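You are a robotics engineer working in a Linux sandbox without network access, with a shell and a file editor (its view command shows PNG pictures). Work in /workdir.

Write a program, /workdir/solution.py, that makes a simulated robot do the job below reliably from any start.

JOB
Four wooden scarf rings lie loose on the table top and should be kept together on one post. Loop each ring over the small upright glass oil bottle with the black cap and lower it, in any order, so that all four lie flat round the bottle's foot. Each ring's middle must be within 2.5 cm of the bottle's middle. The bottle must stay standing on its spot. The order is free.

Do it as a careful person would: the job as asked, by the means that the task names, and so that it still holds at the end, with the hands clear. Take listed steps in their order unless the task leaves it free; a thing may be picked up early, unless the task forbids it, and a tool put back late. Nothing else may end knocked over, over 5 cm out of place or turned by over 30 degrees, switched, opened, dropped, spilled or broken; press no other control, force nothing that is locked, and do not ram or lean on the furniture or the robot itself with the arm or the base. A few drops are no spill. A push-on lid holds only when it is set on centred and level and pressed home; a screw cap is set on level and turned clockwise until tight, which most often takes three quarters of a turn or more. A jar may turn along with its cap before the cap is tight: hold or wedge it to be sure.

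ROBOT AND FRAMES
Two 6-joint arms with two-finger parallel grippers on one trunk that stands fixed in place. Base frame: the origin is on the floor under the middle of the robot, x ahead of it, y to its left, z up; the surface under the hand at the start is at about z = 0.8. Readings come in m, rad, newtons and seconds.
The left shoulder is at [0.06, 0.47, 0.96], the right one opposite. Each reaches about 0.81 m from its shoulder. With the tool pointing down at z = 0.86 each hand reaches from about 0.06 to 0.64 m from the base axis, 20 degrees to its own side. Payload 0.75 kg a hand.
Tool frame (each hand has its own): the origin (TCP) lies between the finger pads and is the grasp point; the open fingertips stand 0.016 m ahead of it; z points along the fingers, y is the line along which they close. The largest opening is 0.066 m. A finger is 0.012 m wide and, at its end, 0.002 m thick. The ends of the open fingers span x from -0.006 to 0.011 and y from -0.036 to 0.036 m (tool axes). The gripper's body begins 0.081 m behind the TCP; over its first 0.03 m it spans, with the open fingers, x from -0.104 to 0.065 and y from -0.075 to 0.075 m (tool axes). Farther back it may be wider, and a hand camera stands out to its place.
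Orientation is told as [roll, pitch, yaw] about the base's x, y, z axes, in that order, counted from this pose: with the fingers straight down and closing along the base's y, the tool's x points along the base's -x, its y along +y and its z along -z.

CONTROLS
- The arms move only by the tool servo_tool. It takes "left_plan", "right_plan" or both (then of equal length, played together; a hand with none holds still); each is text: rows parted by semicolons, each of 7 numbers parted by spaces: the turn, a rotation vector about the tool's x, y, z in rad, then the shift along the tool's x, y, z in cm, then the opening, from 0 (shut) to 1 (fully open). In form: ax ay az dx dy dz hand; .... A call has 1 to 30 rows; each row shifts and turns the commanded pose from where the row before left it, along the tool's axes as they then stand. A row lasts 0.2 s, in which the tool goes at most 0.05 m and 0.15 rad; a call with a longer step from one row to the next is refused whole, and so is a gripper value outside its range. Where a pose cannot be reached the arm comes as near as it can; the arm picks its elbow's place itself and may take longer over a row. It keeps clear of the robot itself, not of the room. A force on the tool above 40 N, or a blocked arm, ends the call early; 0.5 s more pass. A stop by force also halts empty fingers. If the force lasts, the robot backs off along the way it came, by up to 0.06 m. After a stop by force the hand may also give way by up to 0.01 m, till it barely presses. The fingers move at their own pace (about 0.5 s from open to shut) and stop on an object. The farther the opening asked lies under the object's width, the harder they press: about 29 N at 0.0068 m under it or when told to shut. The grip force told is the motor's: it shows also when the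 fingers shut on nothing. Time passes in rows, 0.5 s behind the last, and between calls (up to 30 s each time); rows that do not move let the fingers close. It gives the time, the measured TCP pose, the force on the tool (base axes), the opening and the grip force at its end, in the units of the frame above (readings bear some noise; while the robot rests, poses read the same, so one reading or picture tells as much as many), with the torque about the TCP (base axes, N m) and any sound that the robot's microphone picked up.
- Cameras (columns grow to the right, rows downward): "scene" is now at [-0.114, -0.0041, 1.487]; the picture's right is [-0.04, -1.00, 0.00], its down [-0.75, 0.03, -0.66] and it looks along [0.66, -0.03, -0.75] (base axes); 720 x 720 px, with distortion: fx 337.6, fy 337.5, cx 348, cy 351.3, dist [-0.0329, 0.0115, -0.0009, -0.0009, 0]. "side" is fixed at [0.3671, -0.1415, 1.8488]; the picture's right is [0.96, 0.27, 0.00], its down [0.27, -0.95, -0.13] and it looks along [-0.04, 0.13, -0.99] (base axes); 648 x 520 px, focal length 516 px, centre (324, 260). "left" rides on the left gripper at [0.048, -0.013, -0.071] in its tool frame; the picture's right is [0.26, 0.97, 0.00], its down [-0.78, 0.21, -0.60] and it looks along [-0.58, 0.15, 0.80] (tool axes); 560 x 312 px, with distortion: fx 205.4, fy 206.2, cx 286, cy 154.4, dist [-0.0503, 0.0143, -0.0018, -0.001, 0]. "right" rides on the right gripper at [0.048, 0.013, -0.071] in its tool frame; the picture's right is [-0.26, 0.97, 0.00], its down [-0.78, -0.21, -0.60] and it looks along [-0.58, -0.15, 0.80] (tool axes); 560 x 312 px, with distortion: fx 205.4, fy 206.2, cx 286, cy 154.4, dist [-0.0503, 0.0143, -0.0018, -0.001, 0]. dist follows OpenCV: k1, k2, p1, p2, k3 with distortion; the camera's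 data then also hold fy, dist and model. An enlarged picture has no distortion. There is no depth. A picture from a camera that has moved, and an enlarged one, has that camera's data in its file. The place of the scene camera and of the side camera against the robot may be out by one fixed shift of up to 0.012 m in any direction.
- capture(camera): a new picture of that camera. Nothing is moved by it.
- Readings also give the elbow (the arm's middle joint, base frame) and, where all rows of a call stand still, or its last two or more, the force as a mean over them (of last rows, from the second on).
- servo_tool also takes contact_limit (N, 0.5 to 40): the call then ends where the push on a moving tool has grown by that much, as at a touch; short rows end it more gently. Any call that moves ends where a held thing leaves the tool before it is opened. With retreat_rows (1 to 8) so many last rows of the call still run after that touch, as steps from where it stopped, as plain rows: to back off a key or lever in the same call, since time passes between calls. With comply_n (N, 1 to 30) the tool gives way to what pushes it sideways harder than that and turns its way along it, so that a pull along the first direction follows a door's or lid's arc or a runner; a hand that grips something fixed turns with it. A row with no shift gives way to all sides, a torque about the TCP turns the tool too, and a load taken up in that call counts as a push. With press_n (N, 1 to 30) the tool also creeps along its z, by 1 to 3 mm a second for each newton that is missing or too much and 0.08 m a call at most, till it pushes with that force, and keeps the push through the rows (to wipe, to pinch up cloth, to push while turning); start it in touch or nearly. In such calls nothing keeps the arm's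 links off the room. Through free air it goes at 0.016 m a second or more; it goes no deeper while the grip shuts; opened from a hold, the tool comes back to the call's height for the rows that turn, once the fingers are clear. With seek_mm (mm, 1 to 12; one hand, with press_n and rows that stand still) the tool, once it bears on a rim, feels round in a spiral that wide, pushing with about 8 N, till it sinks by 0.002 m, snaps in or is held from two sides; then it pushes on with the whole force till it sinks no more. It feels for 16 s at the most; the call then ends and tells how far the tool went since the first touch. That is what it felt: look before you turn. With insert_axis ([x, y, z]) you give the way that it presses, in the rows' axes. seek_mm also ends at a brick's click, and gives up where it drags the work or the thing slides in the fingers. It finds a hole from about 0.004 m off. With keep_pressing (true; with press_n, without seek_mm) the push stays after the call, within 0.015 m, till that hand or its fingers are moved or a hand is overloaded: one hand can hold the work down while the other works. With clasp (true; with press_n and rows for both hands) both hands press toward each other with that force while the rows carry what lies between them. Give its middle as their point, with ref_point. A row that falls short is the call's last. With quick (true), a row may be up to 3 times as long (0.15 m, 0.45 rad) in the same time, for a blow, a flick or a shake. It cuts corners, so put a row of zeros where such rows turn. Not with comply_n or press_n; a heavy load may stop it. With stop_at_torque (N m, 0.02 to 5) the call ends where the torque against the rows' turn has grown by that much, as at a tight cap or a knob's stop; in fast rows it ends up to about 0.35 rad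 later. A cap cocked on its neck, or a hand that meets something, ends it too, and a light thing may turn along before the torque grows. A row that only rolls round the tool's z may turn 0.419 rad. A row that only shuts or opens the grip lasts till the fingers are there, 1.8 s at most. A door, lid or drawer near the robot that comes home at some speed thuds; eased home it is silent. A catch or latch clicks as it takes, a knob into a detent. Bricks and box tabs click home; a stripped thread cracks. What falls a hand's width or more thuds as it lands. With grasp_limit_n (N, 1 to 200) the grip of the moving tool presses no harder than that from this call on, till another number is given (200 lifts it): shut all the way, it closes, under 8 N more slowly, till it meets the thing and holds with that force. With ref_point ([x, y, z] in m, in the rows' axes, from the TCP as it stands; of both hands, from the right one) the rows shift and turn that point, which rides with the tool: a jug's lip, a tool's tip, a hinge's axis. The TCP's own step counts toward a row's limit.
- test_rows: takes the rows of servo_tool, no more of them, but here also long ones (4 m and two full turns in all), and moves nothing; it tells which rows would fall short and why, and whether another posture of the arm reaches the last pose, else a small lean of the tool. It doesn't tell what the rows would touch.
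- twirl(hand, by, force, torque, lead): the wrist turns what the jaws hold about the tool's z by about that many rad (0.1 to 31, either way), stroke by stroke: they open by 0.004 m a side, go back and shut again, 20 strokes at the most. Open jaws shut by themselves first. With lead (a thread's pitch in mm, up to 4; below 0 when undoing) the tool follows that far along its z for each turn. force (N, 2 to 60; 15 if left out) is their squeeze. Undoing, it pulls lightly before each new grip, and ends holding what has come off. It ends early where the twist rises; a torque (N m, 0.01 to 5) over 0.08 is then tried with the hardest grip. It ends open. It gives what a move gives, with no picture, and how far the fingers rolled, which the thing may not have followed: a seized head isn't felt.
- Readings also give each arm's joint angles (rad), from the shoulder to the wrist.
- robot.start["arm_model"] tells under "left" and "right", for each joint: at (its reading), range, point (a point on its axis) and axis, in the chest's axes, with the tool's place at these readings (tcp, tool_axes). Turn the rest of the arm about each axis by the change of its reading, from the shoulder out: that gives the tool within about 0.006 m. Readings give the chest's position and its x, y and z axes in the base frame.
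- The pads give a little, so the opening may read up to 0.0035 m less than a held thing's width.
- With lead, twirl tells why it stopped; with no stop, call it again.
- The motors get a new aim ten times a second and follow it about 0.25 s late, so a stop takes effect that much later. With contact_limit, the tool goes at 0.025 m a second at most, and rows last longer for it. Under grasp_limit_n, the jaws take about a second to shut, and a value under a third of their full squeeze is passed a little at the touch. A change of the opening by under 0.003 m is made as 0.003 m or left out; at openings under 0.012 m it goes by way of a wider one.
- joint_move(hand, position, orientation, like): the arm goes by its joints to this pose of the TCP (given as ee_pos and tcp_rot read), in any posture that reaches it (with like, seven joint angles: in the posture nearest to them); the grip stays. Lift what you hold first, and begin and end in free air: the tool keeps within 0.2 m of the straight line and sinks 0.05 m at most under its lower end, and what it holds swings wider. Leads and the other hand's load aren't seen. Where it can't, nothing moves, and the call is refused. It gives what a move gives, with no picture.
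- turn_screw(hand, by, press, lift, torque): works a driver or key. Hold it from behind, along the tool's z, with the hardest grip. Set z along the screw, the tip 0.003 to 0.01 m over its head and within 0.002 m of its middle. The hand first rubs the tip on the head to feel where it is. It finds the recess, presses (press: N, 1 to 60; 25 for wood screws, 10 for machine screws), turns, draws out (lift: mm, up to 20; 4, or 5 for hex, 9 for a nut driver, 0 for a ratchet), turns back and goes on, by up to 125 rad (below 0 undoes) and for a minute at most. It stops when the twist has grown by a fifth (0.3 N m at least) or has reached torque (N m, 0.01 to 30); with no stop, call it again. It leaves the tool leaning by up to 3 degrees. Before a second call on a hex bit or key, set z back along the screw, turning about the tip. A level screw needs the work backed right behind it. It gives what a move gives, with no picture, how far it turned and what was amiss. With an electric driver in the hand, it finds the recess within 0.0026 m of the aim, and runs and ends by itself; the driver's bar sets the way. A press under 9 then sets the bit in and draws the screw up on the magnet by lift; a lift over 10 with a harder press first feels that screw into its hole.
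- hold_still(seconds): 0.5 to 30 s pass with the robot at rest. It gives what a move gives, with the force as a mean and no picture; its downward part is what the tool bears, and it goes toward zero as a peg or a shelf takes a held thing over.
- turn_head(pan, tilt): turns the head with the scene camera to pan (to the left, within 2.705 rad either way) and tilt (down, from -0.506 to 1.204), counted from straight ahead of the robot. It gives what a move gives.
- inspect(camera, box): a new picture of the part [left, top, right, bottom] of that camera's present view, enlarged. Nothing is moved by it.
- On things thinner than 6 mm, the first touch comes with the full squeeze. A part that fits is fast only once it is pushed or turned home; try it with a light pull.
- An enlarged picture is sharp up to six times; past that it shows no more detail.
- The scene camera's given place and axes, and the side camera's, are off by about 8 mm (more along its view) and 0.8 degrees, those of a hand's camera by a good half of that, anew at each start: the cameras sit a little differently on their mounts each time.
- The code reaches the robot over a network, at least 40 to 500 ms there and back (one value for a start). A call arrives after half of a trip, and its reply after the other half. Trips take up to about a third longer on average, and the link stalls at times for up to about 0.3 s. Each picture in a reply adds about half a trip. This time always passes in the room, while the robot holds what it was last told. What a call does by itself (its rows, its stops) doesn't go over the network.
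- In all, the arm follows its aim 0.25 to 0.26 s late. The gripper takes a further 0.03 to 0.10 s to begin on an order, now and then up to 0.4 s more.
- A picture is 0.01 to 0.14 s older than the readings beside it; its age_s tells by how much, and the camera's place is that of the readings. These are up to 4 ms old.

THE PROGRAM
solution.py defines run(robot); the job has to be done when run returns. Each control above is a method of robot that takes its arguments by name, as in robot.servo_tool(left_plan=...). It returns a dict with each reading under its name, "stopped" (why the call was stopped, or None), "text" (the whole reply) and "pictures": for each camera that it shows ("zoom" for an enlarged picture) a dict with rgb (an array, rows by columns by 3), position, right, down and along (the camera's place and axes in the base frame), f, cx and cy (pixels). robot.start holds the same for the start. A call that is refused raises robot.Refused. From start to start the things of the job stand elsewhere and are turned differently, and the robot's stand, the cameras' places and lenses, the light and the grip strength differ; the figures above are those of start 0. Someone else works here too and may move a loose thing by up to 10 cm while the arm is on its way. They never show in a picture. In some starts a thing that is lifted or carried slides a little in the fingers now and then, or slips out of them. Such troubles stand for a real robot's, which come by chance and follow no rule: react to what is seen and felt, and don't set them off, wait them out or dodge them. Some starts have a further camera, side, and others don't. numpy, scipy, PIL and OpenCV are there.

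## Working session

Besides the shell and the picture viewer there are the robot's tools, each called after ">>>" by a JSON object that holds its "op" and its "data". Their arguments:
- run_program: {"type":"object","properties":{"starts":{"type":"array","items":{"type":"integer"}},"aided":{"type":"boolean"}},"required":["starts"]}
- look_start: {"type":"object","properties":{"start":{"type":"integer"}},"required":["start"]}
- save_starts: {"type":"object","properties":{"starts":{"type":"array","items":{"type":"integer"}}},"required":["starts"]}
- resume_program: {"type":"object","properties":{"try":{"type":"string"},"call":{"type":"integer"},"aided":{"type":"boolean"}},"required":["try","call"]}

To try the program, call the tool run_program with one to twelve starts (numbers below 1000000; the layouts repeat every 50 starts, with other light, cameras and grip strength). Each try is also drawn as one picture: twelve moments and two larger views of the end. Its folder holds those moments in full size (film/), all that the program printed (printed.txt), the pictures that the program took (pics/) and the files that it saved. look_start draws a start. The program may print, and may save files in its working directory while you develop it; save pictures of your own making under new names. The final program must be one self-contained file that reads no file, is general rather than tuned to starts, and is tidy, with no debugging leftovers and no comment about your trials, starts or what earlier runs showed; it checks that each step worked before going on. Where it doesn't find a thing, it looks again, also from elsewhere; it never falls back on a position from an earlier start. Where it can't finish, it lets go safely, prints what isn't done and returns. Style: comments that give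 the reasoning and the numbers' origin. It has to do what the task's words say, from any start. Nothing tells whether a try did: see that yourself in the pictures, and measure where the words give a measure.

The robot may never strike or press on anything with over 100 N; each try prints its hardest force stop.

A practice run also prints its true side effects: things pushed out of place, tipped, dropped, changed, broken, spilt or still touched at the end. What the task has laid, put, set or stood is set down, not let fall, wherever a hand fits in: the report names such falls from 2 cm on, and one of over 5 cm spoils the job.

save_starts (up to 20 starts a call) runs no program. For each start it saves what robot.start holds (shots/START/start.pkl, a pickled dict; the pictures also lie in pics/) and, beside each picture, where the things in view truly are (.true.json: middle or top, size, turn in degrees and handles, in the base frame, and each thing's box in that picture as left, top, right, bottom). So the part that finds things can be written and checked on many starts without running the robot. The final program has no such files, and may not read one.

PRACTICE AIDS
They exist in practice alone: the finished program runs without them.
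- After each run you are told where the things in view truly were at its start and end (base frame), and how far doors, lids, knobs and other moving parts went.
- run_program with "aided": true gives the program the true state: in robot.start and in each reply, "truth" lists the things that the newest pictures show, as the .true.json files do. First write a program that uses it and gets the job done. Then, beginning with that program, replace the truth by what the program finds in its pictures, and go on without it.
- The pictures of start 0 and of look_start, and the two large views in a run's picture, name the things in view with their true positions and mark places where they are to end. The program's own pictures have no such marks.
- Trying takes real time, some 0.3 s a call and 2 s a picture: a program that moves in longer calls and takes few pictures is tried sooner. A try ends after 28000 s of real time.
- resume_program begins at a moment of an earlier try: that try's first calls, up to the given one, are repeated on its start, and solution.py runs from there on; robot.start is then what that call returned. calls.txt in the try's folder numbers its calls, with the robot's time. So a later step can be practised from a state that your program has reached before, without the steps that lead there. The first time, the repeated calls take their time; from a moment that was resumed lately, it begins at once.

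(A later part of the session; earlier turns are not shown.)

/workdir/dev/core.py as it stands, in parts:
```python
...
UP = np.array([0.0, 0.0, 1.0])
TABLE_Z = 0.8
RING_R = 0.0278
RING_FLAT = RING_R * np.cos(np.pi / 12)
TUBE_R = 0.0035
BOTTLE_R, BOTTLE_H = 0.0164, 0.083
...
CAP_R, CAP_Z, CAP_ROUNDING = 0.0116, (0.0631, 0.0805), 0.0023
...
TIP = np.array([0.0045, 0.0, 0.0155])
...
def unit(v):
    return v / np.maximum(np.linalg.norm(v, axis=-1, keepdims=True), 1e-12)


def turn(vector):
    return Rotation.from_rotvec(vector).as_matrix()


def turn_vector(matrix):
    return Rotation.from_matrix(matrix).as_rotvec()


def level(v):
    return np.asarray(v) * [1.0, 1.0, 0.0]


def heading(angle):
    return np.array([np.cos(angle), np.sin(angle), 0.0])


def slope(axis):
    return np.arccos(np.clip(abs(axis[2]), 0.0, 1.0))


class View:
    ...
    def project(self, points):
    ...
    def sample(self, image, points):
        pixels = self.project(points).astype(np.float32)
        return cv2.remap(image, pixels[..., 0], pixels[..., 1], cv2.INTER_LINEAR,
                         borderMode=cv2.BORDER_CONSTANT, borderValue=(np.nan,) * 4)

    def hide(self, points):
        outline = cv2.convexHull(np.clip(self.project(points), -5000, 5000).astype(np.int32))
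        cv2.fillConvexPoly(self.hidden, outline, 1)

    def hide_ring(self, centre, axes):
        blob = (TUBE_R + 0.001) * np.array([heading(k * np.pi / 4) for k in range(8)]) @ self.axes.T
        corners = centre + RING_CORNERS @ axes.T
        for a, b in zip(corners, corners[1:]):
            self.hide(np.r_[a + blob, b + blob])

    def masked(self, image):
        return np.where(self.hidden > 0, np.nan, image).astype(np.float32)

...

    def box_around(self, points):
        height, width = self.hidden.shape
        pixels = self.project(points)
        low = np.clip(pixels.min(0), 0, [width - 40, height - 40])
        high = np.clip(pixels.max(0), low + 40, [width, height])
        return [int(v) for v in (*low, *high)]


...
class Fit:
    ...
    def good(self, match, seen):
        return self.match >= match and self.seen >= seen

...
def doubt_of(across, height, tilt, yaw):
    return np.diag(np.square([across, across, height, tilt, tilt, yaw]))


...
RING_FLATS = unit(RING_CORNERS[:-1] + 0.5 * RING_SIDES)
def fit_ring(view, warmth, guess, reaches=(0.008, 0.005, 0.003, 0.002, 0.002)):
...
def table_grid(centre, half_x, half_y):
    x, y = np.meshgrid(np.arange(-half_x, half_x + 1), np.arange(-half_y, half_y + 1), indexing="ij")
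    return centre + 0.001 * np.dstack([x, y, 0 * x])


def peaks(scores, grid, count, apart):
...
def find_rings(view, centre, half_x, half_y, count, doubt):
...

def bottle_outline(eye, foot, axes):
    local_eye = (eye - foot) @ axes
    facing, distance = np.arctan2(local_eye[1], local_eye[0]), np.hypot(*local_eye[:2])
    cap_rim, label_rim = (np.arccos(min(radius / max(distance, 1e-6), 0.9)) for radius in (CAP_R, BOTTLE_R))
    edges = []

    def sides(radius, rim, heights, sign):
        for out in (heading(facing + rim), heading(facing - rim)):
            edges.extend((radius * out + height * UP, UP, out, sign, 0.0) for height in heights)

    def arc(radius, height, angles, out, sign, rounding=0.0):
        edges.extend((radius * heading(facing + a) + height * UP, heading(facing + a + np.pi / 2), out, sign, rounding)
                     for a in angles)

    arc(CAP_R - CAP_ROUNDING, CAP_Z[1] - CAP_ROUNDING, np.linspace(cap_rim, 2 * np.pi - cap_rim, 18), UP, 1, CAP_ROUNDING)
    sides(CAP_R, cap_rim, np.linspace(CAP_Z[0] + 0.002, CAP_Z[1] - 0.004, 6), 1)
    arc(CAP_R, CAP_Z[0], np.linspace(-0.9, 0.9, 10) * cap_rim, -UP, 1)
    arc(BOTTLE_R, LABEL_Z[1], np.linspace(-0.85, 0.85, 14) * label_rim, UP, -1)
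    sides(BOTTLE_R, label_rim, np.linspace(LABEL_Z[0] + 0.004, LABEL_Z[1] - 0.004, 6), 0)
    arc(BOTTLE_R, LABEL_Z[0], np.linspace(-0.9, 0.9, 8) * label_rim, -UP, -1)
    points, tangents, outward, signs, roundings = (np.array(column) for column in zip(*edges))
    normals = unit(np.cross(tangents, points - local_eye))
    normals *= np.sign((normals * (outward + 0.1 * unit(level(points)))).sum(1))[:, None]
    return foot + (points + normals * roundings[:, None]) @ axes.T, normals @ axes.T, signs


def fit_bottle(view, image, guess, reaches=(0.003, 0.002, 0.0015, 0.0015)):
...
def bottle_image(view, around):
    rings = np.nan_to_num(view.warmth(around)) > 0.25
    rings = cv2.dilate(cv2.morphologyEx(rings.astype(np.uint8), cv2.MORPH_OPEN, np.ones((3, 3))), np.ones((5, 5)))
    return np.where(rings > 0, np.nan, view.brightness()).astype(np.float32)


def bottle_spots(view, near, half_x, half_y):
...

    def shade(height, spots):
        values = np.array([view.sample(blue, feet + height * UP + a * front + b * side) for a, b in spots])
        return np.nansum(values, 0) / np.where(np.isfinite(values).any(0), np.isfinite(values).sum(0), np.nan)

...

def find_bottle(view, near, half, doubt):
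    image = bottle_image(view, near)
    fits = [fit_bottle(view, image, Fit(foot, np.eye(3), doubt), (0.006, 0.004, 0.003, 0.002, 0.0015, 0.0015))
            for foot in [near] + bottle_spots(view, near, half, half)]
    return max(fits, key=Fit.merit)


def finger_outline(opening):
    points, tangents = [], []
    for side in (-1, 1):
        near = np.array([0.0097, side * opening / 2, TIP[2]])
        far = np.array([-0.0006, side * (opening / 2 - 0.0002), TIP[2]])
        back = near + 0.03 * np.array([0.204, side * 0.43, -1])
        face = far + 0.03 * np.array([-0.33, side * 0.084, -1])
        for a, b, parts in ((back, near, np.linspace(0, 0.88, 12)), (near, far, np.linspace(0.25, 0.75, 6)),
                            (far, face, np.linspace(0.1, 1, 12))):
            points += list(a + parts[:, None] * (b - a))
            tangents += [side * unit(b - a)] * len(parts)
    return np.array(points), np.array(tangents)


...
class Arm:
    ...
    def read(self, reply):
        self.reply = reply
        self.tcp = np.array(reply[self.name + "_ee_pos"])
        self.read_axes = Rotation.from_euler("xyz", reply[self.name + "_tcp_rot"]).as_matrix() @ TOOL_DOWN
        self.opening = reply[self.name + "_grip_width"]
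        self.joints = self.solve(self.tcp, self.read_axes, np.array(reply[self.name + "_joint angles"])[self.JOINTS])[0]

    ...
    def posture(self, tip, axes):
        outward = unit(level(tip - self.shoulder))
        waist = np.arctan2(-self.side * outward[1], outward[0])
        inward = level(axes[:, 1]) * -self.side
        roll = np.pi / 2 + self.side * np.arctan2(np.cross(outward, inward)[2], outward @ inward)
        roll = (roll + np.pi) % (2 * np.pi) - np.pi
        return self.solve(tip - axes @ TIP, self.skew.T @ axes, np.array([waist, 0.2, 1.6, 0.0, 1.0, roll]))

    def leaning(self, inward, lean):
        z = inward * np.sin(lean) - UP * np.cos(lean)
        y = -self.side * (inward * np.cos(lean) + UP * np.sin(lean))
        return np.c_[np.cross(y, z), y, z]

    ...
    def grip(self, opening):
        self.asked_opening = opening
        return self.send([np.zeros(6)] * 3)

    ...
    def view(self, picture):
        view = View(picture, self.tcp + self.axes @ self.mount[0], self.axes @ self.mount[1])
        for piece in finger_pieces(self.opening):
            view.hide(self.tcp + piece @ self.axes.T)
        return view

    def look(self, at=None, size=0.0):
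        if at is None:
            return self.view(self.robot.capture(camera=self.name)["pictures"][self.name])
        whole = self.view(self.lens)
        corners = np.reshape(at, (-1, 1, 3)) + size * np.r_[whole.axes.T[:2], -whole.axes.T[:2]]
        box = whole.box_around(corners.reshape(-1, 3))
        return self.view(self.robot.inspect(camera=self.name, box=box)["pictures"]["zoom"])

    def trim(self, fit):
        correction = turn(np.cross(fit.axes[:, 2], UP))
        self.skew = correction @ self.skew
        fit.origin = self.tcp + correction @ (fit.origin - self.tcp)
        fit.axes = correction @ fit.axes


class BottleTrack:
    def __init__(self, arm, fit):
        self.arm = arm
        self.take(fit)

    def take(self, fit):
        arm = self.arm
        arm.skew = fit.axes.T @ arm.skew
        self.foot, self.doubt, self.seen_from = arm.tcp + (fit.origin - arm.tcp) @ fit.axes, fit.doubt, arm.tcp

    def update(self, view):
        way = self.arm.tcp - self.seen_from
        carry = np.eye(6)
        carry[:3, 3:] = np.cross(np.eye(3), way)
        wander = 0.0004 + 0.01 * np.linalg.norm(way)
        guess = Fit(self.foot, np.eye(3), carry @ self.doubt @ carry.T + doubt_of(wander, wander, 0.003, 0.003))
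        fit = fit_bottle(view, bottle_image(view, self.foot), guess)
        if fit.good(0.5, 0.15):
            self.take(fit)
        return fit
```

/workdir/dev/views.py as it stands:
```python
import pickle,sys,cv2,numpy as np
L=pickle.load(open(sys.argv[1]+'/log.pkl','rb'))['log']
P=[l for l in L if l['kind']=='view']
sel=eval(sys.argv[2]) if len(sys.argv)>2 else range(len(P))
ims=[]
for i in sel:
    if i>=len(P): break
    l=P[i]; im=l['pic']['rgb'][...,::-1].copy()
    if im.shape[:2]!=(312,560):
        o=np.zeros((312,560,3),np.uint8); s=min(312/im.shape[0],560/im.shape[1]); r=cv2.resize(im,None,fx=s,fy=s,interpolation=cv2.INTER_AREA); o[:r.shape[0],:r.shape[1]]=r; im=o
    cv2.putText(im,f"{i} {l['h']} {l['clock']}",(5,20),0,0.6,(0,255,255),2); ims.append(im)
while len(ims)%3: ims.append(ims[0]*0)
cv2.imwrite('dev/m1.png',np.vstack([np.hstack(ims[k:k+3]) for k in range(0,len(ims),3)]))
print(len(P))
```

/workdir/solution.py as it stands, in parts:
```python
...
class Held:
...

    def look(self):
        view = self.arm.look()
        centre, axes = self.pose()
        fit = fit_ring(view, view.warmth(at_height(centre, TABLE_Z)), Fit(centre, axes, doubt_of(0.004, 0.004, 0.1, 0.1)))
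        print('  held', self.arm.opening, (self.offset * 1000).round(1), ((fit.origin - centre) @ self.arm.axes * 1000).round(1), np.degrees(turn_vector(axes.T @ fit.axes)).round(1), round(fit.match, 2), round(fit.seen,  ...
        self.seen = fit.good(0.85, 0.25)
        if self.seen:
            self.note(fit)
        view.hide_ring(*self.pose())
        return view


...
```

```bash
cd /workdir; sed -n 6,24p runs/011_start4/full.txt | cut -c1-220; python3 dev/views.py runs/011_start4 "[2,3,4]"; grep -h -B2 -A1 '^  held' runs/010_start*/full.txt runs/011_start*/full.txt | grep -B1 'to \[.*0.918 \]' | grep '0\.80[0-9]*\]' | awk '{print $2,$6,$8,$9,$10,$11, $(NF-4),$(NF-3),$(NF-2)}' | head -50
```

```text
  scene ring [ 0.3168 -0.2542  0.8034] 0.87 1.0
  scene ring [ 0.5699 -0.2268  0.8034] 0.83 1.0
== ring [0.306 0.254 0.804] left True
     15.6 left to [0.2869 0.2728 0.918 ] err [ 0.6  0.6 -2.9] [ 0.5  0.1 -0. ] q [ 0.68 -0.25  2.32  0.03  0.82  1.45] F [-0.9, 0.3, 5.8] w 0.0177 
  ring [0.2973 0.2476 0.8033] 0.99 0.83 [ 11.1  30.5 107.5]
     17.7 left to [0.274  0.2715 0.8625] err [ 1.1 -0.6  1.3] [-0.1 -0.3  0.1] q [ 0.72 -0.17  2.44  0.03  0.6   1.47] F [1.4, 0.8, 7.5] w 0.0177 
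  ring [0.3017 0.2502 0.8029] 0.99 0.73 [-4.   9.4 60.4]
     19.6 left to [0.2782 0.2738 0.8271] err [0.3 0.4 0.9] [-0.  -0.1  0. ] q [ 0.68 -0.05  2.48  0.1   0.46  1.39] F [0.7, -1.9, 7.0] w 0.0177 
  ring [0.3033 0.2499 0.8031] 1.0 0.58 [-0.4 -1.1 26.1]
     21.5 left to [0.2827 0.2705 0.8118] err [ 0.2 -0.1 -0.4] [-0.1  0.1 -0. ] q [0.68 0.02 2.48 0.12 0.4  1.36] F [-8.0, 6.5, 4.3] w 0.0177 
  ring [0.3037 0.2502 0.803 ] 1.0 0.56 [-0.4  0.2  8.6]
     23.6 left to [0.2852 0.2687 0.8001] err [0.5 0.5 2.7] [ 0.2 -0.2 -0.1] q [0.69 0.06 2.47 0.11 0.37 1.37] F [-11.7, 13.6, 17.7] w 0.0189 
     26.9 left to [0.2866 0.2674 0.918 ] err [-2.9  3.4  1. ] [ 0.2  0.4 -0.2] q [ 0.68 -0.26  2.3   0.06  0.85  1.43] F [1.1, -1.5, -10.0] w 0.0057 
  held 0.0057 [  0.1 -23.5   5.7] [ 1.5 -1.6 -0.1] [-0.4 -1.  -1.2] 0.98 0.33
     31.3 left to [ 0.4896 -0.0015  0.918 ] err [ 0.6  1.6 -3.5] [0.8 0.1 0. ] q [0.81 0.79 0.84 0.03 1.12 1.51] F [-18.9, 21.4, -4.4] w 0.0057 
  held 0.0057 [  1.6 -25.1   5.6] [-0.  -0.1  0.3] [ 0.1 -0.1 -0.9] 0.99 0.33
  found [ 0.4739 -0.025   0.798 ] 0.61 0.95
     33.6 left to [ 0.4616 -0.0059  0.907 ] err [ 0.  -1.1  0.7] [ 0.1 -0.3  0.1] q [0.86 0.73 0.97 0.03 1.05 1.56] F [15.8, -17.8, -1.5] w 0.0057 
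  held 0.0057 [  1.6 -25.2   5.9] [ 0.1 -0.   0.3] [-0.  -0.4  0.2] 0.99 0.33
48
left 0.8002] [-0.7 -0.2 2.3] [ [-14.1, 10.6, 11.8]
right -0.3321 err [ 0.1 -0.2 [-16.8, -5.7, 9.7]
right -0.0687 err [0.1 1.2 2.5] [-7.4, -18.1, 7.8]
[ 0.79     0.4777 -0.0312 0.8007]
left 0.8002] [-0.8 -1.4 2.3] [-0.4 [-5.1, 7.8, 4.6]
left 0.8033] [ 1.4 -0.8 1.1] [-2.7, 9.2, 6.0]
right -0.2984 err [-0.1 0.4 1.6] [-13.5, -4.3, 8.4]
left 0.8032] [-0.4 0.2 1.7] [-0.2 [-8.5, 9.3, 4.7]
left 0.8031] [-0.2 0.8 2.6] [-0. [-14.1, 14.0, 18.1]
[0.4721 0.32     [0.4721 0.019 0.8026]
left 0.8014] [ 1.5 -0.6 3.8] [-18.5, 11.5, 12.9]
[0.4716 0.31     [0.4716 0.0199 0.8022]
right -0.0285 err [ 1.1 -0.6 [-1.7, 1.1, 13.6]
right -0.1234 err [0.9 0.7 2.4] [-17.8, -13.7, 7.5]
left 0.8005] [ 0.3 -0.8 1.4] [-5.6, 13.2, 5.4]
right -0.2318 err [-1.6 -1.1 1.9] [-2.7, -0.9, 12.1]
[0.4728 0.78     [0.4728 0.0223 0.8068]
right -0.0679 err [ 0.3 -1.7 [-8.4, -12.0, 8.4]
left 0.8011] [ 0.2 -0.5 2. [-14.5, 7.3, 5.4]
left 0.8001] [0.5 0.5 2.7] [ [-11.7, 13.6, 17.7]
right -0.2692 err [ 0.1 -0.2 [-9.3, -10.0, 14.8]
left 0.8002] [ 0.7 -0.4 2.3] [-10.9, 16.3, 9.9]
right -0.2465 err [0.4 0.2 2.4] [-12.3, -5.8, 4.3]
left 0.8038] [ 0.9 -0.3 2.4] [-7.5, 9.7, 9.0]
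right -0.0277 err [0.1 0.5 3.8] [-5.4, -8.7, 8.2]
right -0.2487 err [0.1 1.3 2.1] [2.3, -0.1, 10.0]
left 0.8023] [0.4 1.3 2.3] [-0. [-12.9, 9.4, 6.4]
left 0.8025] [ 1.6 -1.6 2.6] [-14.6, 12.9, 9.2]
right -0.1563 err [ 0.6 -0.6 [-10.5, -8.1, 8.5]
[0.4762 0.86     [0.4762 0.0216 0.8008]
right -0.0994 err [ 0.9 -0.1 [-14.4, -13.7, 6.2]
right -0.2584 err [ 0.3 -1. [-1.1, -0.9, 21.0]
right -0.3184 err [ 0.5 -0.6 [-10.2, -3.7, 7.8]
left 0.8011] [-0.2 -1.2 2.2] [-0.2 [-11.6, 10.6, 8.1]
right -0.1304 err [1.3 0.7 3.2] [2.9, 0.9, 15.6]
```

View /workdir/dev/m1.png

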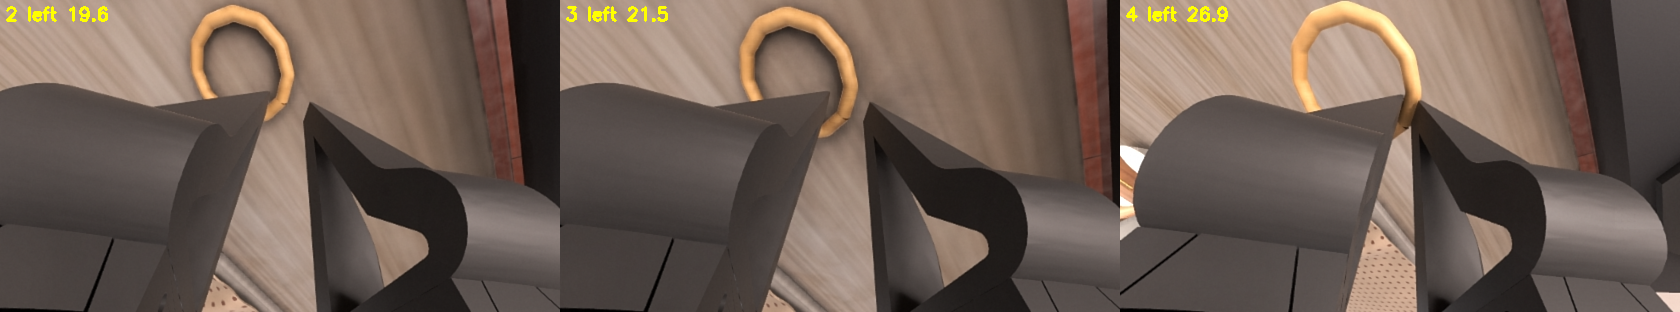

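```bash
cd /workdir; cat > dev/b1.py <<'E'
import pickle,glob,json,sys,warnings
import numpy as np
warnings.simplefilter('ignore')
exec(open('dev/core.py').read())
AREA = (np.array([0.45, 0.0, TABLE_Z]), 300, 540)
def spots2(view, near, half_x, half_y, count=8):
    blue = view.masked(np.log(cv2.GaussianBlur(view.rgb[..., 2], (0, 0), 0.8) + 8))
    feet = table_grid(near, half_x, half_y)[::2, ::2]
    front = unit(level(view.eye - feet))
    side = np.cross(UP, front)
    def shades(height, spots):
        return [view.sample(blue, feet + height * UP + a * front + b * side) for a, b in spots]
    cap = np.fmax.reduce(shades(0.072, [(0, -0.006), (0, 0.006), (0.006, 0), (-0.006, 0)]))
    beside = np.fmin.reduce(shades(0.072, [(0, -0.019), (0, 0.019), (-0.025, 0)]))
    round_front = BOTTLE_R * np.array([heading(a)[:2] for a in (-0.9, -0.3, 0.3, 0.9)])
    label, glass = np.nanmean(shades(0.031, round_front),0), np.nanmean(shades(0.044, round_front),0)
    scores = np.sqrt(np.maximum(beside - cap, 0) * np.maximum(label - glass, 0))
    return peaks(scores, feet, count, 0.012)
cases=[]
for s in range(40):
    st=pickle.load(open(f'shots/{s}/start.pkl','rb'))
    T=json.load(open(f'shots/{s}/pics/000_scene.true.json'))['things']
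    b=[t for t in T if 'bottle' in t['name']]
    if b and 'box' in b[0]: cases.append((f'shot{s}',st['pictures']['scene'],b[0]['centre']))
for d in sorted(glob.glob('runs/01*_start*')):
    L=pickle.load(open(d+'/log.pkl','rb'))['log']
    for l in L:
        if l['kind']=='call' and l['name']=='capture' and l['kw']['camera']=='scene':
            b=[t for t in l['r'].get('truth',[]) if 'bottle' in t['name']]
            if b and b[0]['tilt']==0: cases.append((d[5:],l['r']['pictures']['scene'],b[0]['centre']))
ranks=[]
for name,p,c in cases:
    v=View(p); sp=spots2(v,*AREA)
    r=[i for i,(f,sc) in enumerate(sp) if np.linalg.norm((f-c)[:2])<0.05]
    ranks.append(r[0] if r else 99)
    if not r or r[0]>0: print(name,r,[(f[:2].round(2).tolist(),round(float(sc),2)) for f,sc in sp[:4]])
print(len(cases),np.bincount(np.minimum(ranks,9)))
E
python3 dev/b1.py
```

```text
shot3 [1] [([0.59, -0.04], 0.7), ([0.47, 0.07], 0.66), ([0.67, -0.08], 0.39), ([0.52, -0.14], 0.37)]
shot13 [1] [([0.55, -0.13], 0.52), ([0.47, 0.07], 0.52), ([0.63, -0.19], 0.45), ([0.48, -0.21], 0.38)]
shot24 [1] [([0.73, 0.42], 0.94), ([0.47, 0.02], 0.66), ([0.67, -0.25], 0.33), ([0.72, 0.42], 0.32)]
40 [37  3]
```

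```bash
cd /workdir; cat > dev/truth.py <<'E'
import json,glob
def bottle_truth(s):
    for f in glob.glob(f'shots/{s%50}/pics/*.true.json'):
        for t in json.load(open(f))['things']:
            if 'bottle' in t['name']: return t['centre']
E
python3 - <<'E'
import re
s=open('/workdir/dev/b1.py').read()
a=s.index('cases=[]'); b=s.index('ranks=[]')
s=s[:a]+'''exec(open('dev/truth.py').read())
cases=[]
for s in range(40):
    st=pickle.load(open(f'shots/{s}/start.pkl','rb'))
    c=bottle_truth(s)
    if c: cases.append((f'shot{s}',st['pictures']['scene'],c))
    else: print('no truth',s)
for d in sorted(glob.glob('runs/01*_start*')):
    L=pickle.load(open(d+'/log.pkl','rb'))['log']
    c=bottle_truth(int(d.split('start')[1]))
    for k,l in enumerate(L):
        if l['kind']=='call' and l['name']=='capture' and l['kw']['camera']=='scene' and c:
            cases.append((d[5:]+f'@{k}',l['r']['pictures']['scene'],c))
'''+s[b:]
open('/workdir/dev/b1.py','w').write(s)
E
python3 dev/b1.py
```

```text
shot3 [1] [([0.59, -0.04], 0.7), ([0.47, 0.07], 0.66), ([0.67, -0.08], 0.39), ([0.52, -0.14], 0.37)]
shot13 [1] [([0.55, -0.13], 0.52), ([0.47, 0.07], 0.52), ([0.63, -0.19], 0.45), ([0.48, -0.21], 0.38)]
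shot24 [1] [([0.73, 0.42], 0.94), ([0.47, 0.02], 0.66), ([0.67, -0.25], 0.33), ([0.72, 0.42], 0.32)]
011_start5@97 [] [([0.21, -0.15], 0.35), ([0.21, 0.37], 0.33), ([0.75, -0.5], 0.27), ([0.21, 0.28], 0.27)]
011_start6@179 [] [([0.35, 0.08], 0.2), ([0.62, 0.35], 0.19), ([0.63, -0.42], 0.19), ([0.68, -0.41], 0.18)]
011_start8@141 [] [([0.69, -0.47], 0.22), ([0.61, -0.48], 0.22), ([0.64, 0.31], 0.21), ([0.51, 0.31], 0.2)]
011_start9@141 [] [([0.41, -0.45], 0.23), ([0.64, 0.34], 0.2), ([0.73, 0.34], 0.19), ([0.51, 0.34], 0.19)]
94 [87  3  0  0  0  0  0  0  0  4]
```

```bash
cd /workdir; cat > dev/cent.py <<'E'
import pickle,glob,sys,numpy as np
exec(open('dev/truth.py').read())
np.set_printoptions(suppress=True,linewidth=200)
for d in sorted(sum([glob.glob(f'runs/{p}_start*') for p in sys.argv[1:]],[])):
    L=pickle.load(open(d+'/log.pkl','rb'))['log']
    c=np.array(bottle_truth(int(d.split('start')[1]))); hand=None; last=None; out=[]
    for l in L:
        if l['kind']=='view': hand=l['h']
        if l['kind']=='call' and l['name']=='capture' and l['kw']['camera']=='scene' and hand:
            T=l['r'].get('truth') or []
            R=sorted([t for t in T if 'ring' in t['name'] and np.linalg.norm((t['centre']-c)[:2])<0.03],key=lambda t:t['centre'][2])
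            s=' '.join(f"({1000*(t['centre'][0]-c[0]):.0f},{1000*(t['centre'][1]-c[1]):.0f}{'' if t['tilt']%180==0 else ' t%d'%t['tilt']})" for t in R)
            if s!=last: out.append(hand[0]+':'+s)
            last=s
    print(d[5:],' | '.join(out))
E
python3 dev/cent.py 010 011
```

```text
010_start0 l: | l:(2,-1) | r:(2,-1) (2,2) | r:(2,-1) (1,2) (2,1) | l:(2,-1) (1,2) (2,1) (2,3)
010_start1 r: | l:(2,-3) | r:(2,-3) (4,-1) | l:(2,-3) (3,-1) (5,-3) | r:(2,-3) (3,-1) (5,-3) (8,0)
010_start2 l:(2,-1) | l:(2,-1) (0,-3) | r:(2,-1) (1,-2) (3,1) | r:(2,-1) (1,-2) (3,1) (3,2)
010_start3 l:(0,1) | l:(0,1) (1,1) | l:(0,1) (1,1) (3,-2) | r:(0,1) (1,1) (3,-2) (3,1)
011_start10 r:(1,0) | l:(1,0) (4,-3) | r:(1,0) (5,-3) (3,-3) | l:(1,0) (5,-3) (3,-3) (-1,0)
011_start11 
011_start4 l:(1,0) | r:(1,0) (1,0) | l:(1,0) (1,0) (0,-1) | r:(1,0) (1,0) (0,-2) (4,2)
011_start5 l:(1,0) | r:(-11,-13)
011_start6 r:(3,-1) | r:(3,-1) (6,1) | l:(3,-1) (6,1) (4,5) | l:(3,-1) (-6,6 t14) (-17,16 t22)
011_start7 l:(3,0) | r:(3,0) (2,0) | l:(3,0) (2,1) (3,-1) | r:(4,-2) (-6,6 t14) (-15,15 t22)
011_start8 r:(2,1) | r:(2,1) (2,2) | l:(2,1) (-14,2 t13)
011_start9 l:(2,-1) | r:(2,-1) (2,0) | l:(2,-1) (-10,-5 t13)
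```

```bash
cd /workdir; cat > dev/zs.py <<'E'
import pickle,sys,cv2,numpy as np
ims=[]
for d in sys.argv[1:]:
    L=pickle.load(open('runs/'+d+'/log.pkl','rb'))['log']
    row=[]
    for a,b in zip(L,L[1:]):
        if a['kind']=='call' and a['name']=='capture' and a['kw']['camera']=='scene' and b.get('name')=='inspect':
            im=b['r']['pictures']['zoom']['rgb'][...,::-1]; sh=im.shape
            h,w=im.shape[:2]; row.append(cv2.resize(im[int(h*.12):int(h*.92),int(w*.15):int(w*.85)],(315,360),interpolation=cv2.INTER_AREA))
    row=row[-4:]
    while len(row)<4: row.append(row[0]*0)
    ims.append(np.hstack(row))
print(sh)
cv2.imwrite('dev/m1.png',np.vstack(ims))
E
python3 dev/zs.py 010_start1 011_start10 011_start6
```

```text
(720, 720, 3)
```

View /workdir/dev/m1.png

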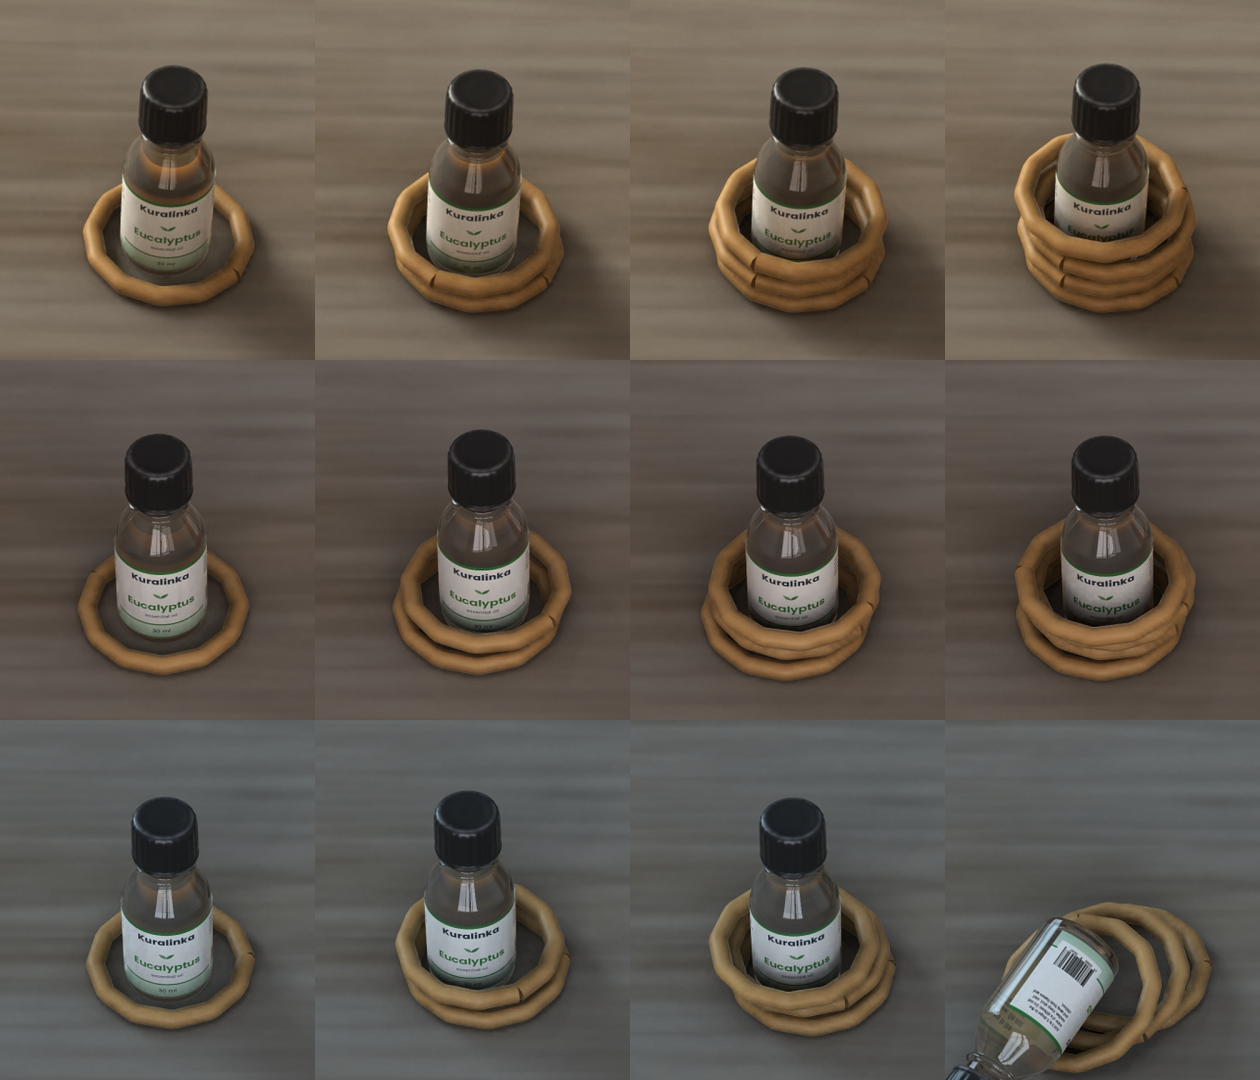

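```bash
cd /workdir; cp dev/core.py dev/core_v1.py; cp dev/job.py dev/job_v1.py; python3 - <<'E'
s=open('dev/core.py').read()
def rep(a,b,cnt=1):
    global s
    assert s.count(a)==cnt,(a,s.count(a))
    s=s.replace(a,b)
rep('''    def box_around(self, points):
        height, width = self.hidden.shape
        pixels = self.project(points)
''','''    def box_around(self, points, margin):
        height, width = self.hidden.shape
        around = margin * np.r_[self.axes.T[:2], -self.axes.T[:2]]
        pixels = self.project(np.reshape(points, (-1, 1, 3)) + around).reshape(-1, 2)
''')
a=s.index('    def shade(height, spots):'); b=s.index('def find_bottle')
s=s[:a]+'''    def shades(height, spots):
        return np.array([view.sample(blue, feet + height * UP + a * front + b * side) for a, b in spots])

    def mean(values):
        return np.nansum(values, 0) / np.where(np.isfinite(values).any(0), np.isfinite(values).sum(0), np.nan)

    cap = np.fmax.reduce(shades(0.072, [(0, -0.006), (0, 0.006), (0.006, 0), (-0.006, 0)]))
    beside_cap = np.fmin.reduce(shades(0.072, [(0, -0.019), (0, 0.019), (-0.025, 0)]))
    round_front = BOTTLE_R * np.array([heading(a)[:2] for a in (-0.9, -0.3, 0.3, 0.9)])
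    label, glass = mean(shades(0.031, round_front)), mean(shades(0.044, round_front))
    scores = np.sqrt(np.maximum(beside_cap - cap, 0) * np.maximum(label - glass, 0))
    return [foot for foot, _ in peaks(scores, feet, 5, 0.008)]


'''+s[b:]
rep('''def finger_outline(opening):''','''def find_top_ring(view, foot):
    rim = np.array([heading(k * np.pi / 8) for k in range(16)])
    view.hide(foot + np.r_[BOTTLE_R * rim + 0.03 * UP, BOTTLE_R * rim + 0.05 * UP, CAP_R * rim + CAP_Z[1] * UP])
    warmth = view.warmth(foot)
    guesses = [Fit(foot + (2 * below + 1) * TUBE_R * UP, turn(UP * yaw), doubt_of(0.004, 0.003, 0.1, 0.2))
               for below in range(4) for yaw in np.radians([0, 10, 20])]
    return max((fit_ring(view, warmth, guess, (0.005, 0.003, 0.002, 0.002)) for guess in guesses), key=Fit.merit)


def finger_outline(opening):''')
a=s.index('    def look(self, at=None'); b=s.index('    def trim(self')
s=s[:a]+'''    def look(self):
        return self.view(self.robot.capture(camera=self.name)["pictures"][self.name])

    def zoom(self, points, margin):
        box = self.view(self.lens).box_around(points, margin)
        return self.view(self.robot.inspect(camera=self.name, box=box)["pictures"]["zoom"])

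'''+s[b:]
a=s.index('class BottleTrack')
s=s[:a]+'''class Head:
    def __init__(self, robot):
        self.robot, self.bias, self.whole = robot, np.zeros(3), None

    def view(self, picture):
        return View(picture, np.array(picture["position"]) + self.bias)

    def look(self):
        self.whole = self.view(self.robot.capture(camera="scene")["pictures"]["scene"])
        return self.whole

    def zoom(self, points, margin):
        box = self.whole.box_around(points, margin)
        return self.view(self.robot.inspect(camera="scene", box=box)["pictures"]["zoom"])


class BottleTrack:
    def __init__(self, arm, fit):
        self.arm = arm
        self.take(fit)

    def take(self, fit):
        arm = self.arm
        self.skew = arm.skew = fit.axes.T @ arm.skew
        self.foot, self.doubt, self.seen_from = arm.tcp + (fit.origin - arm.tcp) @ fit.axes, fit.doubt, arm.tcp

    def resume(self):
        self.arm.skew = self.skew
        self.doubt = self.doubt + doubt_of(0.002, 0.002, 0.01, 0.01)

    def update(self, view):
        way = self.arm.tcp - self.seen_from
        carry = np.eye(6)
        carry[:3, 3:] = np.cross(np.eye(3), way)
        wander = 0.0004 + 0.01 * np.linalg.norm(way)
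        guess = Fit(self.foot, np.eye(3), carry @ self.doubt @ carry.T + doubt_of(wander, wander, 0.003, 0.003))
        image = bottle_image(view, self.foot)
        fit = fit_bottle(view, image, guess)
        if fit.match < 0.7:
            fit = max(fit, fit_bottle(view, image, guess, WIDE_REACHES), key=Fit.merit)
        if fit.good(0.55, 0.12):
            self.take(fit)
        return fit
'''
rep('Fit(foot, np.eye(3), doubt), (0.006, 0.004, 0.003, 0.002, 0.0015, 0.0015))','Fit(foot, np.eye(3), doubt), WIDE_REACHES)')
rep('def bottle_outline(','WIDE_REACHES = (0.006, 0.004, 0.003, 0.002, 0.0015, 0.0015)\n\n\ndef bottle_outline(')
open('dev/core.py','w').write(s)
E
cat > dev/job.py <<'E'


RINGS = 4
PICK_LEAN = np.radians(15)
PLACE_LEANS = np.radians([24, 28, 32])
PICK_OPENING, RELEASE_OPENING = 0.018, 0.012
CARRY_Z = TABLE_Z + BOTTLE_H + 0.035
AREA = (np.array([0.45, 0.0, TABLE_Z]), 300, 540)
HAND_BOXES = [((-0.104, -0.075, -0.25), (0.075, 0.075, -0.06)), ((-0.028, -0.04, -0.06), (0.032, 0.04, -0.03)),
              ((-0.016, -0.028, -0.03), (0.02, 0.028, -0.005)), ((-0.008, -0.018, -0.005), (0.015, 0.018, TIP[2]))]


class Setback(Exception):
    pass


def at_height(point, z):
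    return level(point) + z * UP


def gap(a, b):
    return np.linalg.norm(level(a - b))


def hand_clearance(tip, axes, foot):
    points = (foot + np.outer([0.02, 0.045, 0.07], UP) - tip) @ axes + TIP
    return min(np.linalg.norm(points - np.clip(points, *box), axis=1).min() for box in HAND_BOXES) - BOTTLE_R


def comfort(arm, tip, axes):
    margins = []
    for z in (TABLE_Z, CARRY_Z):
        joints, reached = arm.posture(at_height(tip, z), axes)
        if not reached:
            return -1.0
        margins += [(joints[2] - 0.55) / 2, joints[4] - 0.1, *(joints - arm.limits[:, 0]), *(arm.limits[:, 1] - joints)]
    return min(margins)


def plan_pick(arm, centre, directions, foot, others):
    towards = unit(level(centre - arm.shoulder))
    options = []
    for inward in directions:
        axes, tube = arm.leaning(inward, PICK_LEAN), centre - RING_FLAT * inward
        room = min(hand_clearance(tube + rise * UP, axes, foot) for rise in (0, 0.02, 0.04, 0.06))
        crowding = max(0.0, 0.02 - min(abs(gap(tube, other) - RING_R) for other in others + [foot]))
        ease = comfort(arm, tube, axes) if room > 0.003 else -1.0
        if ease > 0:
            options.append((min(ease, 0.2) + 20 * min(room, 0.035) - 80 * crowding + 0.2 * inward @ towards, inward))
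    return max(options, key=lambda option: option[0], default=(None, None))


def plan_place(arm, foot):
    towards = unit(level(foot - arm.shoulder))
    for lean in PLACE_LEANS:
        axes = arm.leaning(towards, lean)
        if comfort(arm, foot - RING_FLAT * towards, axes) > 0:
            return axes
    return None


def rise(arm):
    if arm.tip[2] < CARRY_Z - 0.012:
        arm.move(at_height(arm.tip, CARRY_Z))


def park(arm):
    rise(arm)
    arm.move(arm.shoulder + [0.32, 0.0, 0.07], arm.leaning(heading(0.0), PICK_LEAN), pace=0.04, far=True)


def holds(arm):
    return arm.asked_opening == 0 and 0.003 < arm.opening < 0.012


def release(arm):
    arm.grip(RELEASE_OPENING)
    arm.move(arm.tip - 0.03 * arm.axes[:, 2], pace=0.01)
    rise(arm)


class Held:
    def __init__(self, arm, ring):
        self.arm, self.table_z = arm, ring.origin[2] - TUBE_R
        self.note(ring)

    def note(self, ring):
        self.offset, self.turned = (ring.origin - self.arm.tip) @ self.arm.axes, self.arm.axes.T @ ring.axes

    def pose(self):
        return self.arm.tip + self.arm.axes @ self.offset, self.arm.axes @ self.turned

    def tilt(self, axes):
        return slope((axes @ self.turned)[:, 2])

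    def move(self, underside, axes, **options):
        centre = underside + (TUBE_R + RING_R * np.sin(self.tilt(axes))) * UP
        stopped = self.arm.move(centre - axes @ self.offset, axes, **options)
        if not holds(self.arm):
            raise Setback("the ring slipped out of the fingers")
        return stopped

    def look(self):
        view = self.arm.look()
        centre, axes = self.pose()
        fit = fit_ring(view, view.warmth(at_height(centre, TABLE_Z)), Fit(centre, axes, doubt_of(0.004, 0.004, 0.1, 0.1)))
        print('  held', self.arm.opening, (self.offset * 1000).round(1), ((fit.origin - centre) @ self.arm.axes * 1000).round(1), np.degrees(turn_vector(axes.T @ fit.axes)).round(1), round(fit.match, 2), round(fit.seen, 2))  # dev
        self.seen = fit.good(0.85, 0.25)
        if self.seen:
            self.note(fit)
        view.hide_ring(*self.pose())
        return view


class Job:
    def __init__(self, robot):
        self.robot, self.head = robot, Head(robot)
        self.arms = [Arm(robot, name) for name in ("left", "right")]
        self.foot, self.loose = None, []
        self.tracks, self.tracked_at = {}, None
        self.stacked, self.top = 0, None
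        self.held = None

    def sweep(self, camera, height_doubt, tilt_doubt):
        whole = camera.look()
        if self.foot is None:
            for spot in bottle_spots(whole, *AREA):
                fit = find_bottle(camera.zoom(spot + 0.04 * UP, 0.08), spot, 30, doubt_of(0.02, height_doubt, tilt_doubt, tilt_doubt))
                print('  scene bottle', fit.origin.round(4), round(fit.match, 2), round(fit.seen, 2))  # dev
                if fit.good(0.5, 0.5):
                    self.foot = fit.origin
                    break
        doubt = doubt_of(0.01, height_doubt, 0.05, 0.2)
        for ring in find_rings(whole, AREA[0] + TUBE_R * UP, *AREA[1:], RINGS + 4, doubt):
            if self.foot is not None and gap(ring.origin, self.foot) < 0.03:
                continue
            if 0.15 < ring.match < 0.7:
                closer = find_rings(camera.zoom(ring.origin, 0.08), ring.origin, 10, 10, 1, doubt)
                print('  scene ring zoomed', ring.origin.round(4), round(ring.match, 2), [round(r.match, 2) for r in closer])  # dev
                ring = max(closer + [ring], key=Fit.merit)
            if ring.good(0.5, 0.5) and all(gap(ring.origin, other) > 0.015 for other in self.loose):
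                print('  scene ring', ring.origin.round(4), round(ring.match, 2), round(ring.seen, 2))  # dev
                self.loose.append(ring.origin)

    def survey(self):
        self.foot, self.loose = None, []

        def enough():
            return self.foot is not None and (self.loose or self.stacked == RINGS)

        for pan in (0.0, 0.4, -0.4):
            self.robot.turn_head(pan=pan, tilt=0.85)
            self.sweep(self.head, 0.001, 0.01)
            if enough():
                return
        for arm in self.arms:
            arm.move(np.array([0.3, 0.15 * arm.side, 1.08]), arm.leaning(heading(-0.6 * arm.side), 0.4), pace=0.04, far=True)
            self.sweep(arm, 0.005, 0.04)
            park(arm)
            if enough():
                return

    def view_point(self, arm, foot, axes, back, aside, height):
        tip = foot - (RING_FLAT + back) * unit(level(axes[:, 2])) + aside * axes[:, 0]
        arm.move(at_height(tip, TABLE_Z + height), axes, pace=0.04, far=True)

    def examine(self, arm, axes):
        track = self.tracks[arm]
        self.view_point(arm, track.foot, axes, 0.05, -0.01, 0.125)
        view = arm.zoom(track.foot + np.outer([0.0, BOTTLE_H - 0.02], UP), 0.045)
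        skew = arm.skew
        fit = track.update(view)
        print('  examine', track.foot.round(4), round(fit.match, 2), round(fit.seen, 2), np.degrees(turn_vector(arm.skew @ skew.T)).round(1))  # dev
        if not fit.good(0.6, 0.4):
            del self.tracks[arm]
            return False
        top = find_top_ring(view, fit.origin)
        print('  top', ((top.origin - fit.origin) * 1000).round(1), np.degrees(slope(top.axes[:, 2])).round(1), round(top.match, 2), round(top.seen, 2))  # dev
        return True

    def locate(self, arm, axes):
        skew = arm.skew
        for back, aside in ((0.10, 0.005), (0.12, -0.035), (0.12, 0.045)):
            arm.skew = skew
            self.view_point(arm, self.foot, axes, back, aside, 0.18)
            view = arm.zoom(self.foot + 0.04 * UP, 0.11)
            fit = find_bottle(view, self.foot, 70, doubt_of(0.02, 0.01, 0.03, 0.06))
            print('  found', fit.origin.round(4), round(fit.match, 2), round(fit.seen, 2), np.degrees(turn_vector(fit.axes)).round(1))  # dev
            if fit.good(0.5, 0.5):
                self.tracks[arm] = BottleTrack(arm, fit)
                if self.examine(arm, axes):
                    return
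        arm.skew = skew

    def locate_all(self):
        self.tracks = {}
        for arm in self.arms:
            axes = plan_place(arm, self.foot)
            if axes is not None:
                self.locate(arm, axes)
                park(arm)
            if arm in self.tracks:
                shift = level(self.tracks[arm].foot - self.foot) / len(self.tracks)
                self.head.bias = self.head.bias + shift
                self.foot, self.loose = self.foot + shift, [ring + shift for ring in self.loose]
        self.tracked_at = self.foot

    def pick(self, arm, centre, inward):
        others = [ring for ring in self.loose if ring is not centre]
        arm.move(at_height(centre - RING_FLAT * inward, CARRY_Z), arm.leaning(inward, PICK_LEAN), PICK_OPENING,
                 pace=0.04, far=True)
        rings = [r for r in find_rings(arm.look(), centre, 45, 45, 2, doubt_of(0.02, 0.02, 0.08, 0.2)) if r.good(0.6, 0.4)]
        if not rings:
            raise Setback("the ring is not where it was seen")
        ring = min(rings, key=lambda r: gap(r.origin, centre))
        inward = plan_pick(arm, ring.origin, unit(level(RING_FLATS @ ring.axes.T)), self.foot, others)[1]
        if inward is None:
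            raise Setback("the ring cannot be reached from here")
        for height in (0.06, 0.025, 0.009, 0.009, 0.009, None):
            flats = RING_FLATS @ ring.axes.T
            flat = flats[(flats @ inward).argmax()]
            inward = unit(level(flat))
            axes, tube = arm.leaning(inward, PICK_LEAN), ring.origin - RING_FLAT * flat
            off = (tube - arm.tip) @ axes
            print('  ring', ring.origin.round(4), round(ring.match, 2), round(ring.seen, 2), (off * 1000).round(1))  # dev
            if off[2] < 0.014 and np.hypot(*off[:2]) < 0.003:
                break
            if height is None:
                raise Setback("the fingers do not come to rest over the ring")
            arm.move(tube - axes[:, 2] * min(height, 0.025) + UP * max(height - 0.025, 0), axes, pace=0.02)
            view = arm.look()
            ring = fit_ring(view, view.warmth(ring.origin), Fit(ring.origin, ring.axes, doubt_of(0.01, 0.01, 0.05, 0.2)))
            if not ring.good(0.6, 0.3):
                raise Setback("the ring was moved")
            if slope(ring.axes[:, 2]) < np.radians(8):
                arm.trim(ring)
        arm.move(tube + axes[:, 2] * 0.003, axes, pace=0.004)
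        arm.grip(0.0)
        self.held = Held(arm, ring)
        self.held.move(at_height(ring.origin, CARRY_Z), axes)
        self.held.look()

    def place(self, arm, axes):
        held, track = self.held, self.tracks[arm]
        track.resume()
        stack = 2 * TUBE_R * self.stacked
        short = 0.002 * unit(level(axes[:, 2]))
        held.move(at_height(track.foot, CARRY_Z), axes, pace=0.03, far=True)
        for height in (None, 0.091, 0.061, max(0.035, stack + 0.02), stack + 0.009):
            for _ in range(4):
                if height and held.move(track.foot - short + height * UP, axes, pace=0.012):
                    raise Setback("the hand met something above the stack")
                fit = track.update(held.look())
                off = held.pose()[0] - track.foot + short
                print('  bottle', track.foot.round(4), round(fit.match, 2), round(fit.seen, 2), 'ring off', (off * 1000).round(1))  # dev
                if fit.match < 0.55 and fit.seen > 0.25:
                    del self.tracks[arm]
                    raise Setback("the bottle is not where it was seen")
                if held.tilt(axes) > np.radians(22):
                    raise Setback("the ring hangs askew in the fingers")
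                if not height or gap(off, 0) < 0.0035:
                    break
            else:
                raise Setback("the ring does not come to rest in line with the bottle")
        held.move(track.foot - short + stack * UP, axes, pace=0.005)
        print('  release at', ((held.pose()[0] - track.foot) * 1000).round(1), ((arm.tip - track.foot) * 1000).round(1))  # dev
        release(arm)
        self.stacked += 1
        self.examine(arm, axes)

    def set_down(self, arm):
        held = self.held
        options = []
        for spot in (np.array([x, y, TABLE_Z]) for x in (0.31, 0.36, 0.41) for y in np.arange(-0.2, 0.21, 0.05)):
            inward = unit(level(spot - arm.shoulder))
            axes, tube = arm.leaning(inward, PICK_LEAN), spot - RING_FLAT * inward
            if comfort(arm, tube, axes) > 0:
                room = min([0.11, gap(spot, self.foot) - 0.02, hand_clearance(tube, axes, self.foot) + 0.07]
                           + [gap(spot, ring) for ring in self.loose])
                options.append((room - 0.1 * abs(spot[1]), spot, axes))
        _, spot, axes = max(options, key=lambda option: option[0])
        rise(arm)
        held.move(at_height(spot, CARRY_Z), axes, pace=0.03, far=True)
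        for height, pace in ((0.025, 0.025), (0.01, 0.006), (0.0, 0.004)):
            held.move(at_height(spot, held.table_z + height), axes, pace=pace)
        release(arm)

    def choose(self):
        options = []
        for arm in self.arms:
            for ring in self.loose:
                others = [other for other in self.loose if other is not ring]
                merit, inward = plan_pick(arm, ring, RING_FLATS, self.foot, others)
                if inward is not None:
                    options.append((merit - gap(ring, arm.shoulder) - (arm not in self.tracks), arm, ring, inward))
        return max(options, key=lambda option: option[0])[1:] if options else None

    def work(self):
        for arm in self.arms:
            arm.asked_opening = PICK_OPENING
            park(arm)
        unsure = True
        for _ in range(16):
            self.survey()
            if self.foot is None:
                return "the bottle is not to be seen standing"
            if not self.loose:
                return None if self.stacked == RINGS else "no more rings"
            self.stacked = max(RINGS - len(self.loose), 0)
            if unsure or gap(self.foot, self.tracked_at) > 0.01:
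                self.locate_all()
            count = len(self.tracks)
            if not count:
                continue
            choice = self.choose()
            if choice is None:
                return "no hand reaches the rings that are left"
            arm, ring, inward = choice
            print('== ring', ring.round(3), arm.name, arm in self.tracks)  # dev
            try:
                self.pick(arm, ring, inward)
                if arm in self.tracks:
                    self.place(arm, plan_place(arm, self.tracked_at))
            except Setback as setback:
                print("Setback:", setback)
            try:
                if holds(arm):
                    self.set_down(arm)
            except Setback as setback:
                print("Setback:", setback)
            unsure = len(self.tracks) < count
            park(arm)
        return "too many rounds"


def run(robot):
    print(Job(robot).work())
E
cat dev/build.sh; sh dev/build.sh; python3 -c "import ast;ast.parse(open('solution.py').read())"; python3 -m pyflakes solution.py 2>&1 | head
```

```text
cd /workdir && cat dev/core.py dev/job.py dev/rec.py > solution.py && python3 -c "import ast;ast.parse(open('solution.py').read())"
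python3.13: No module named pyflakes
```

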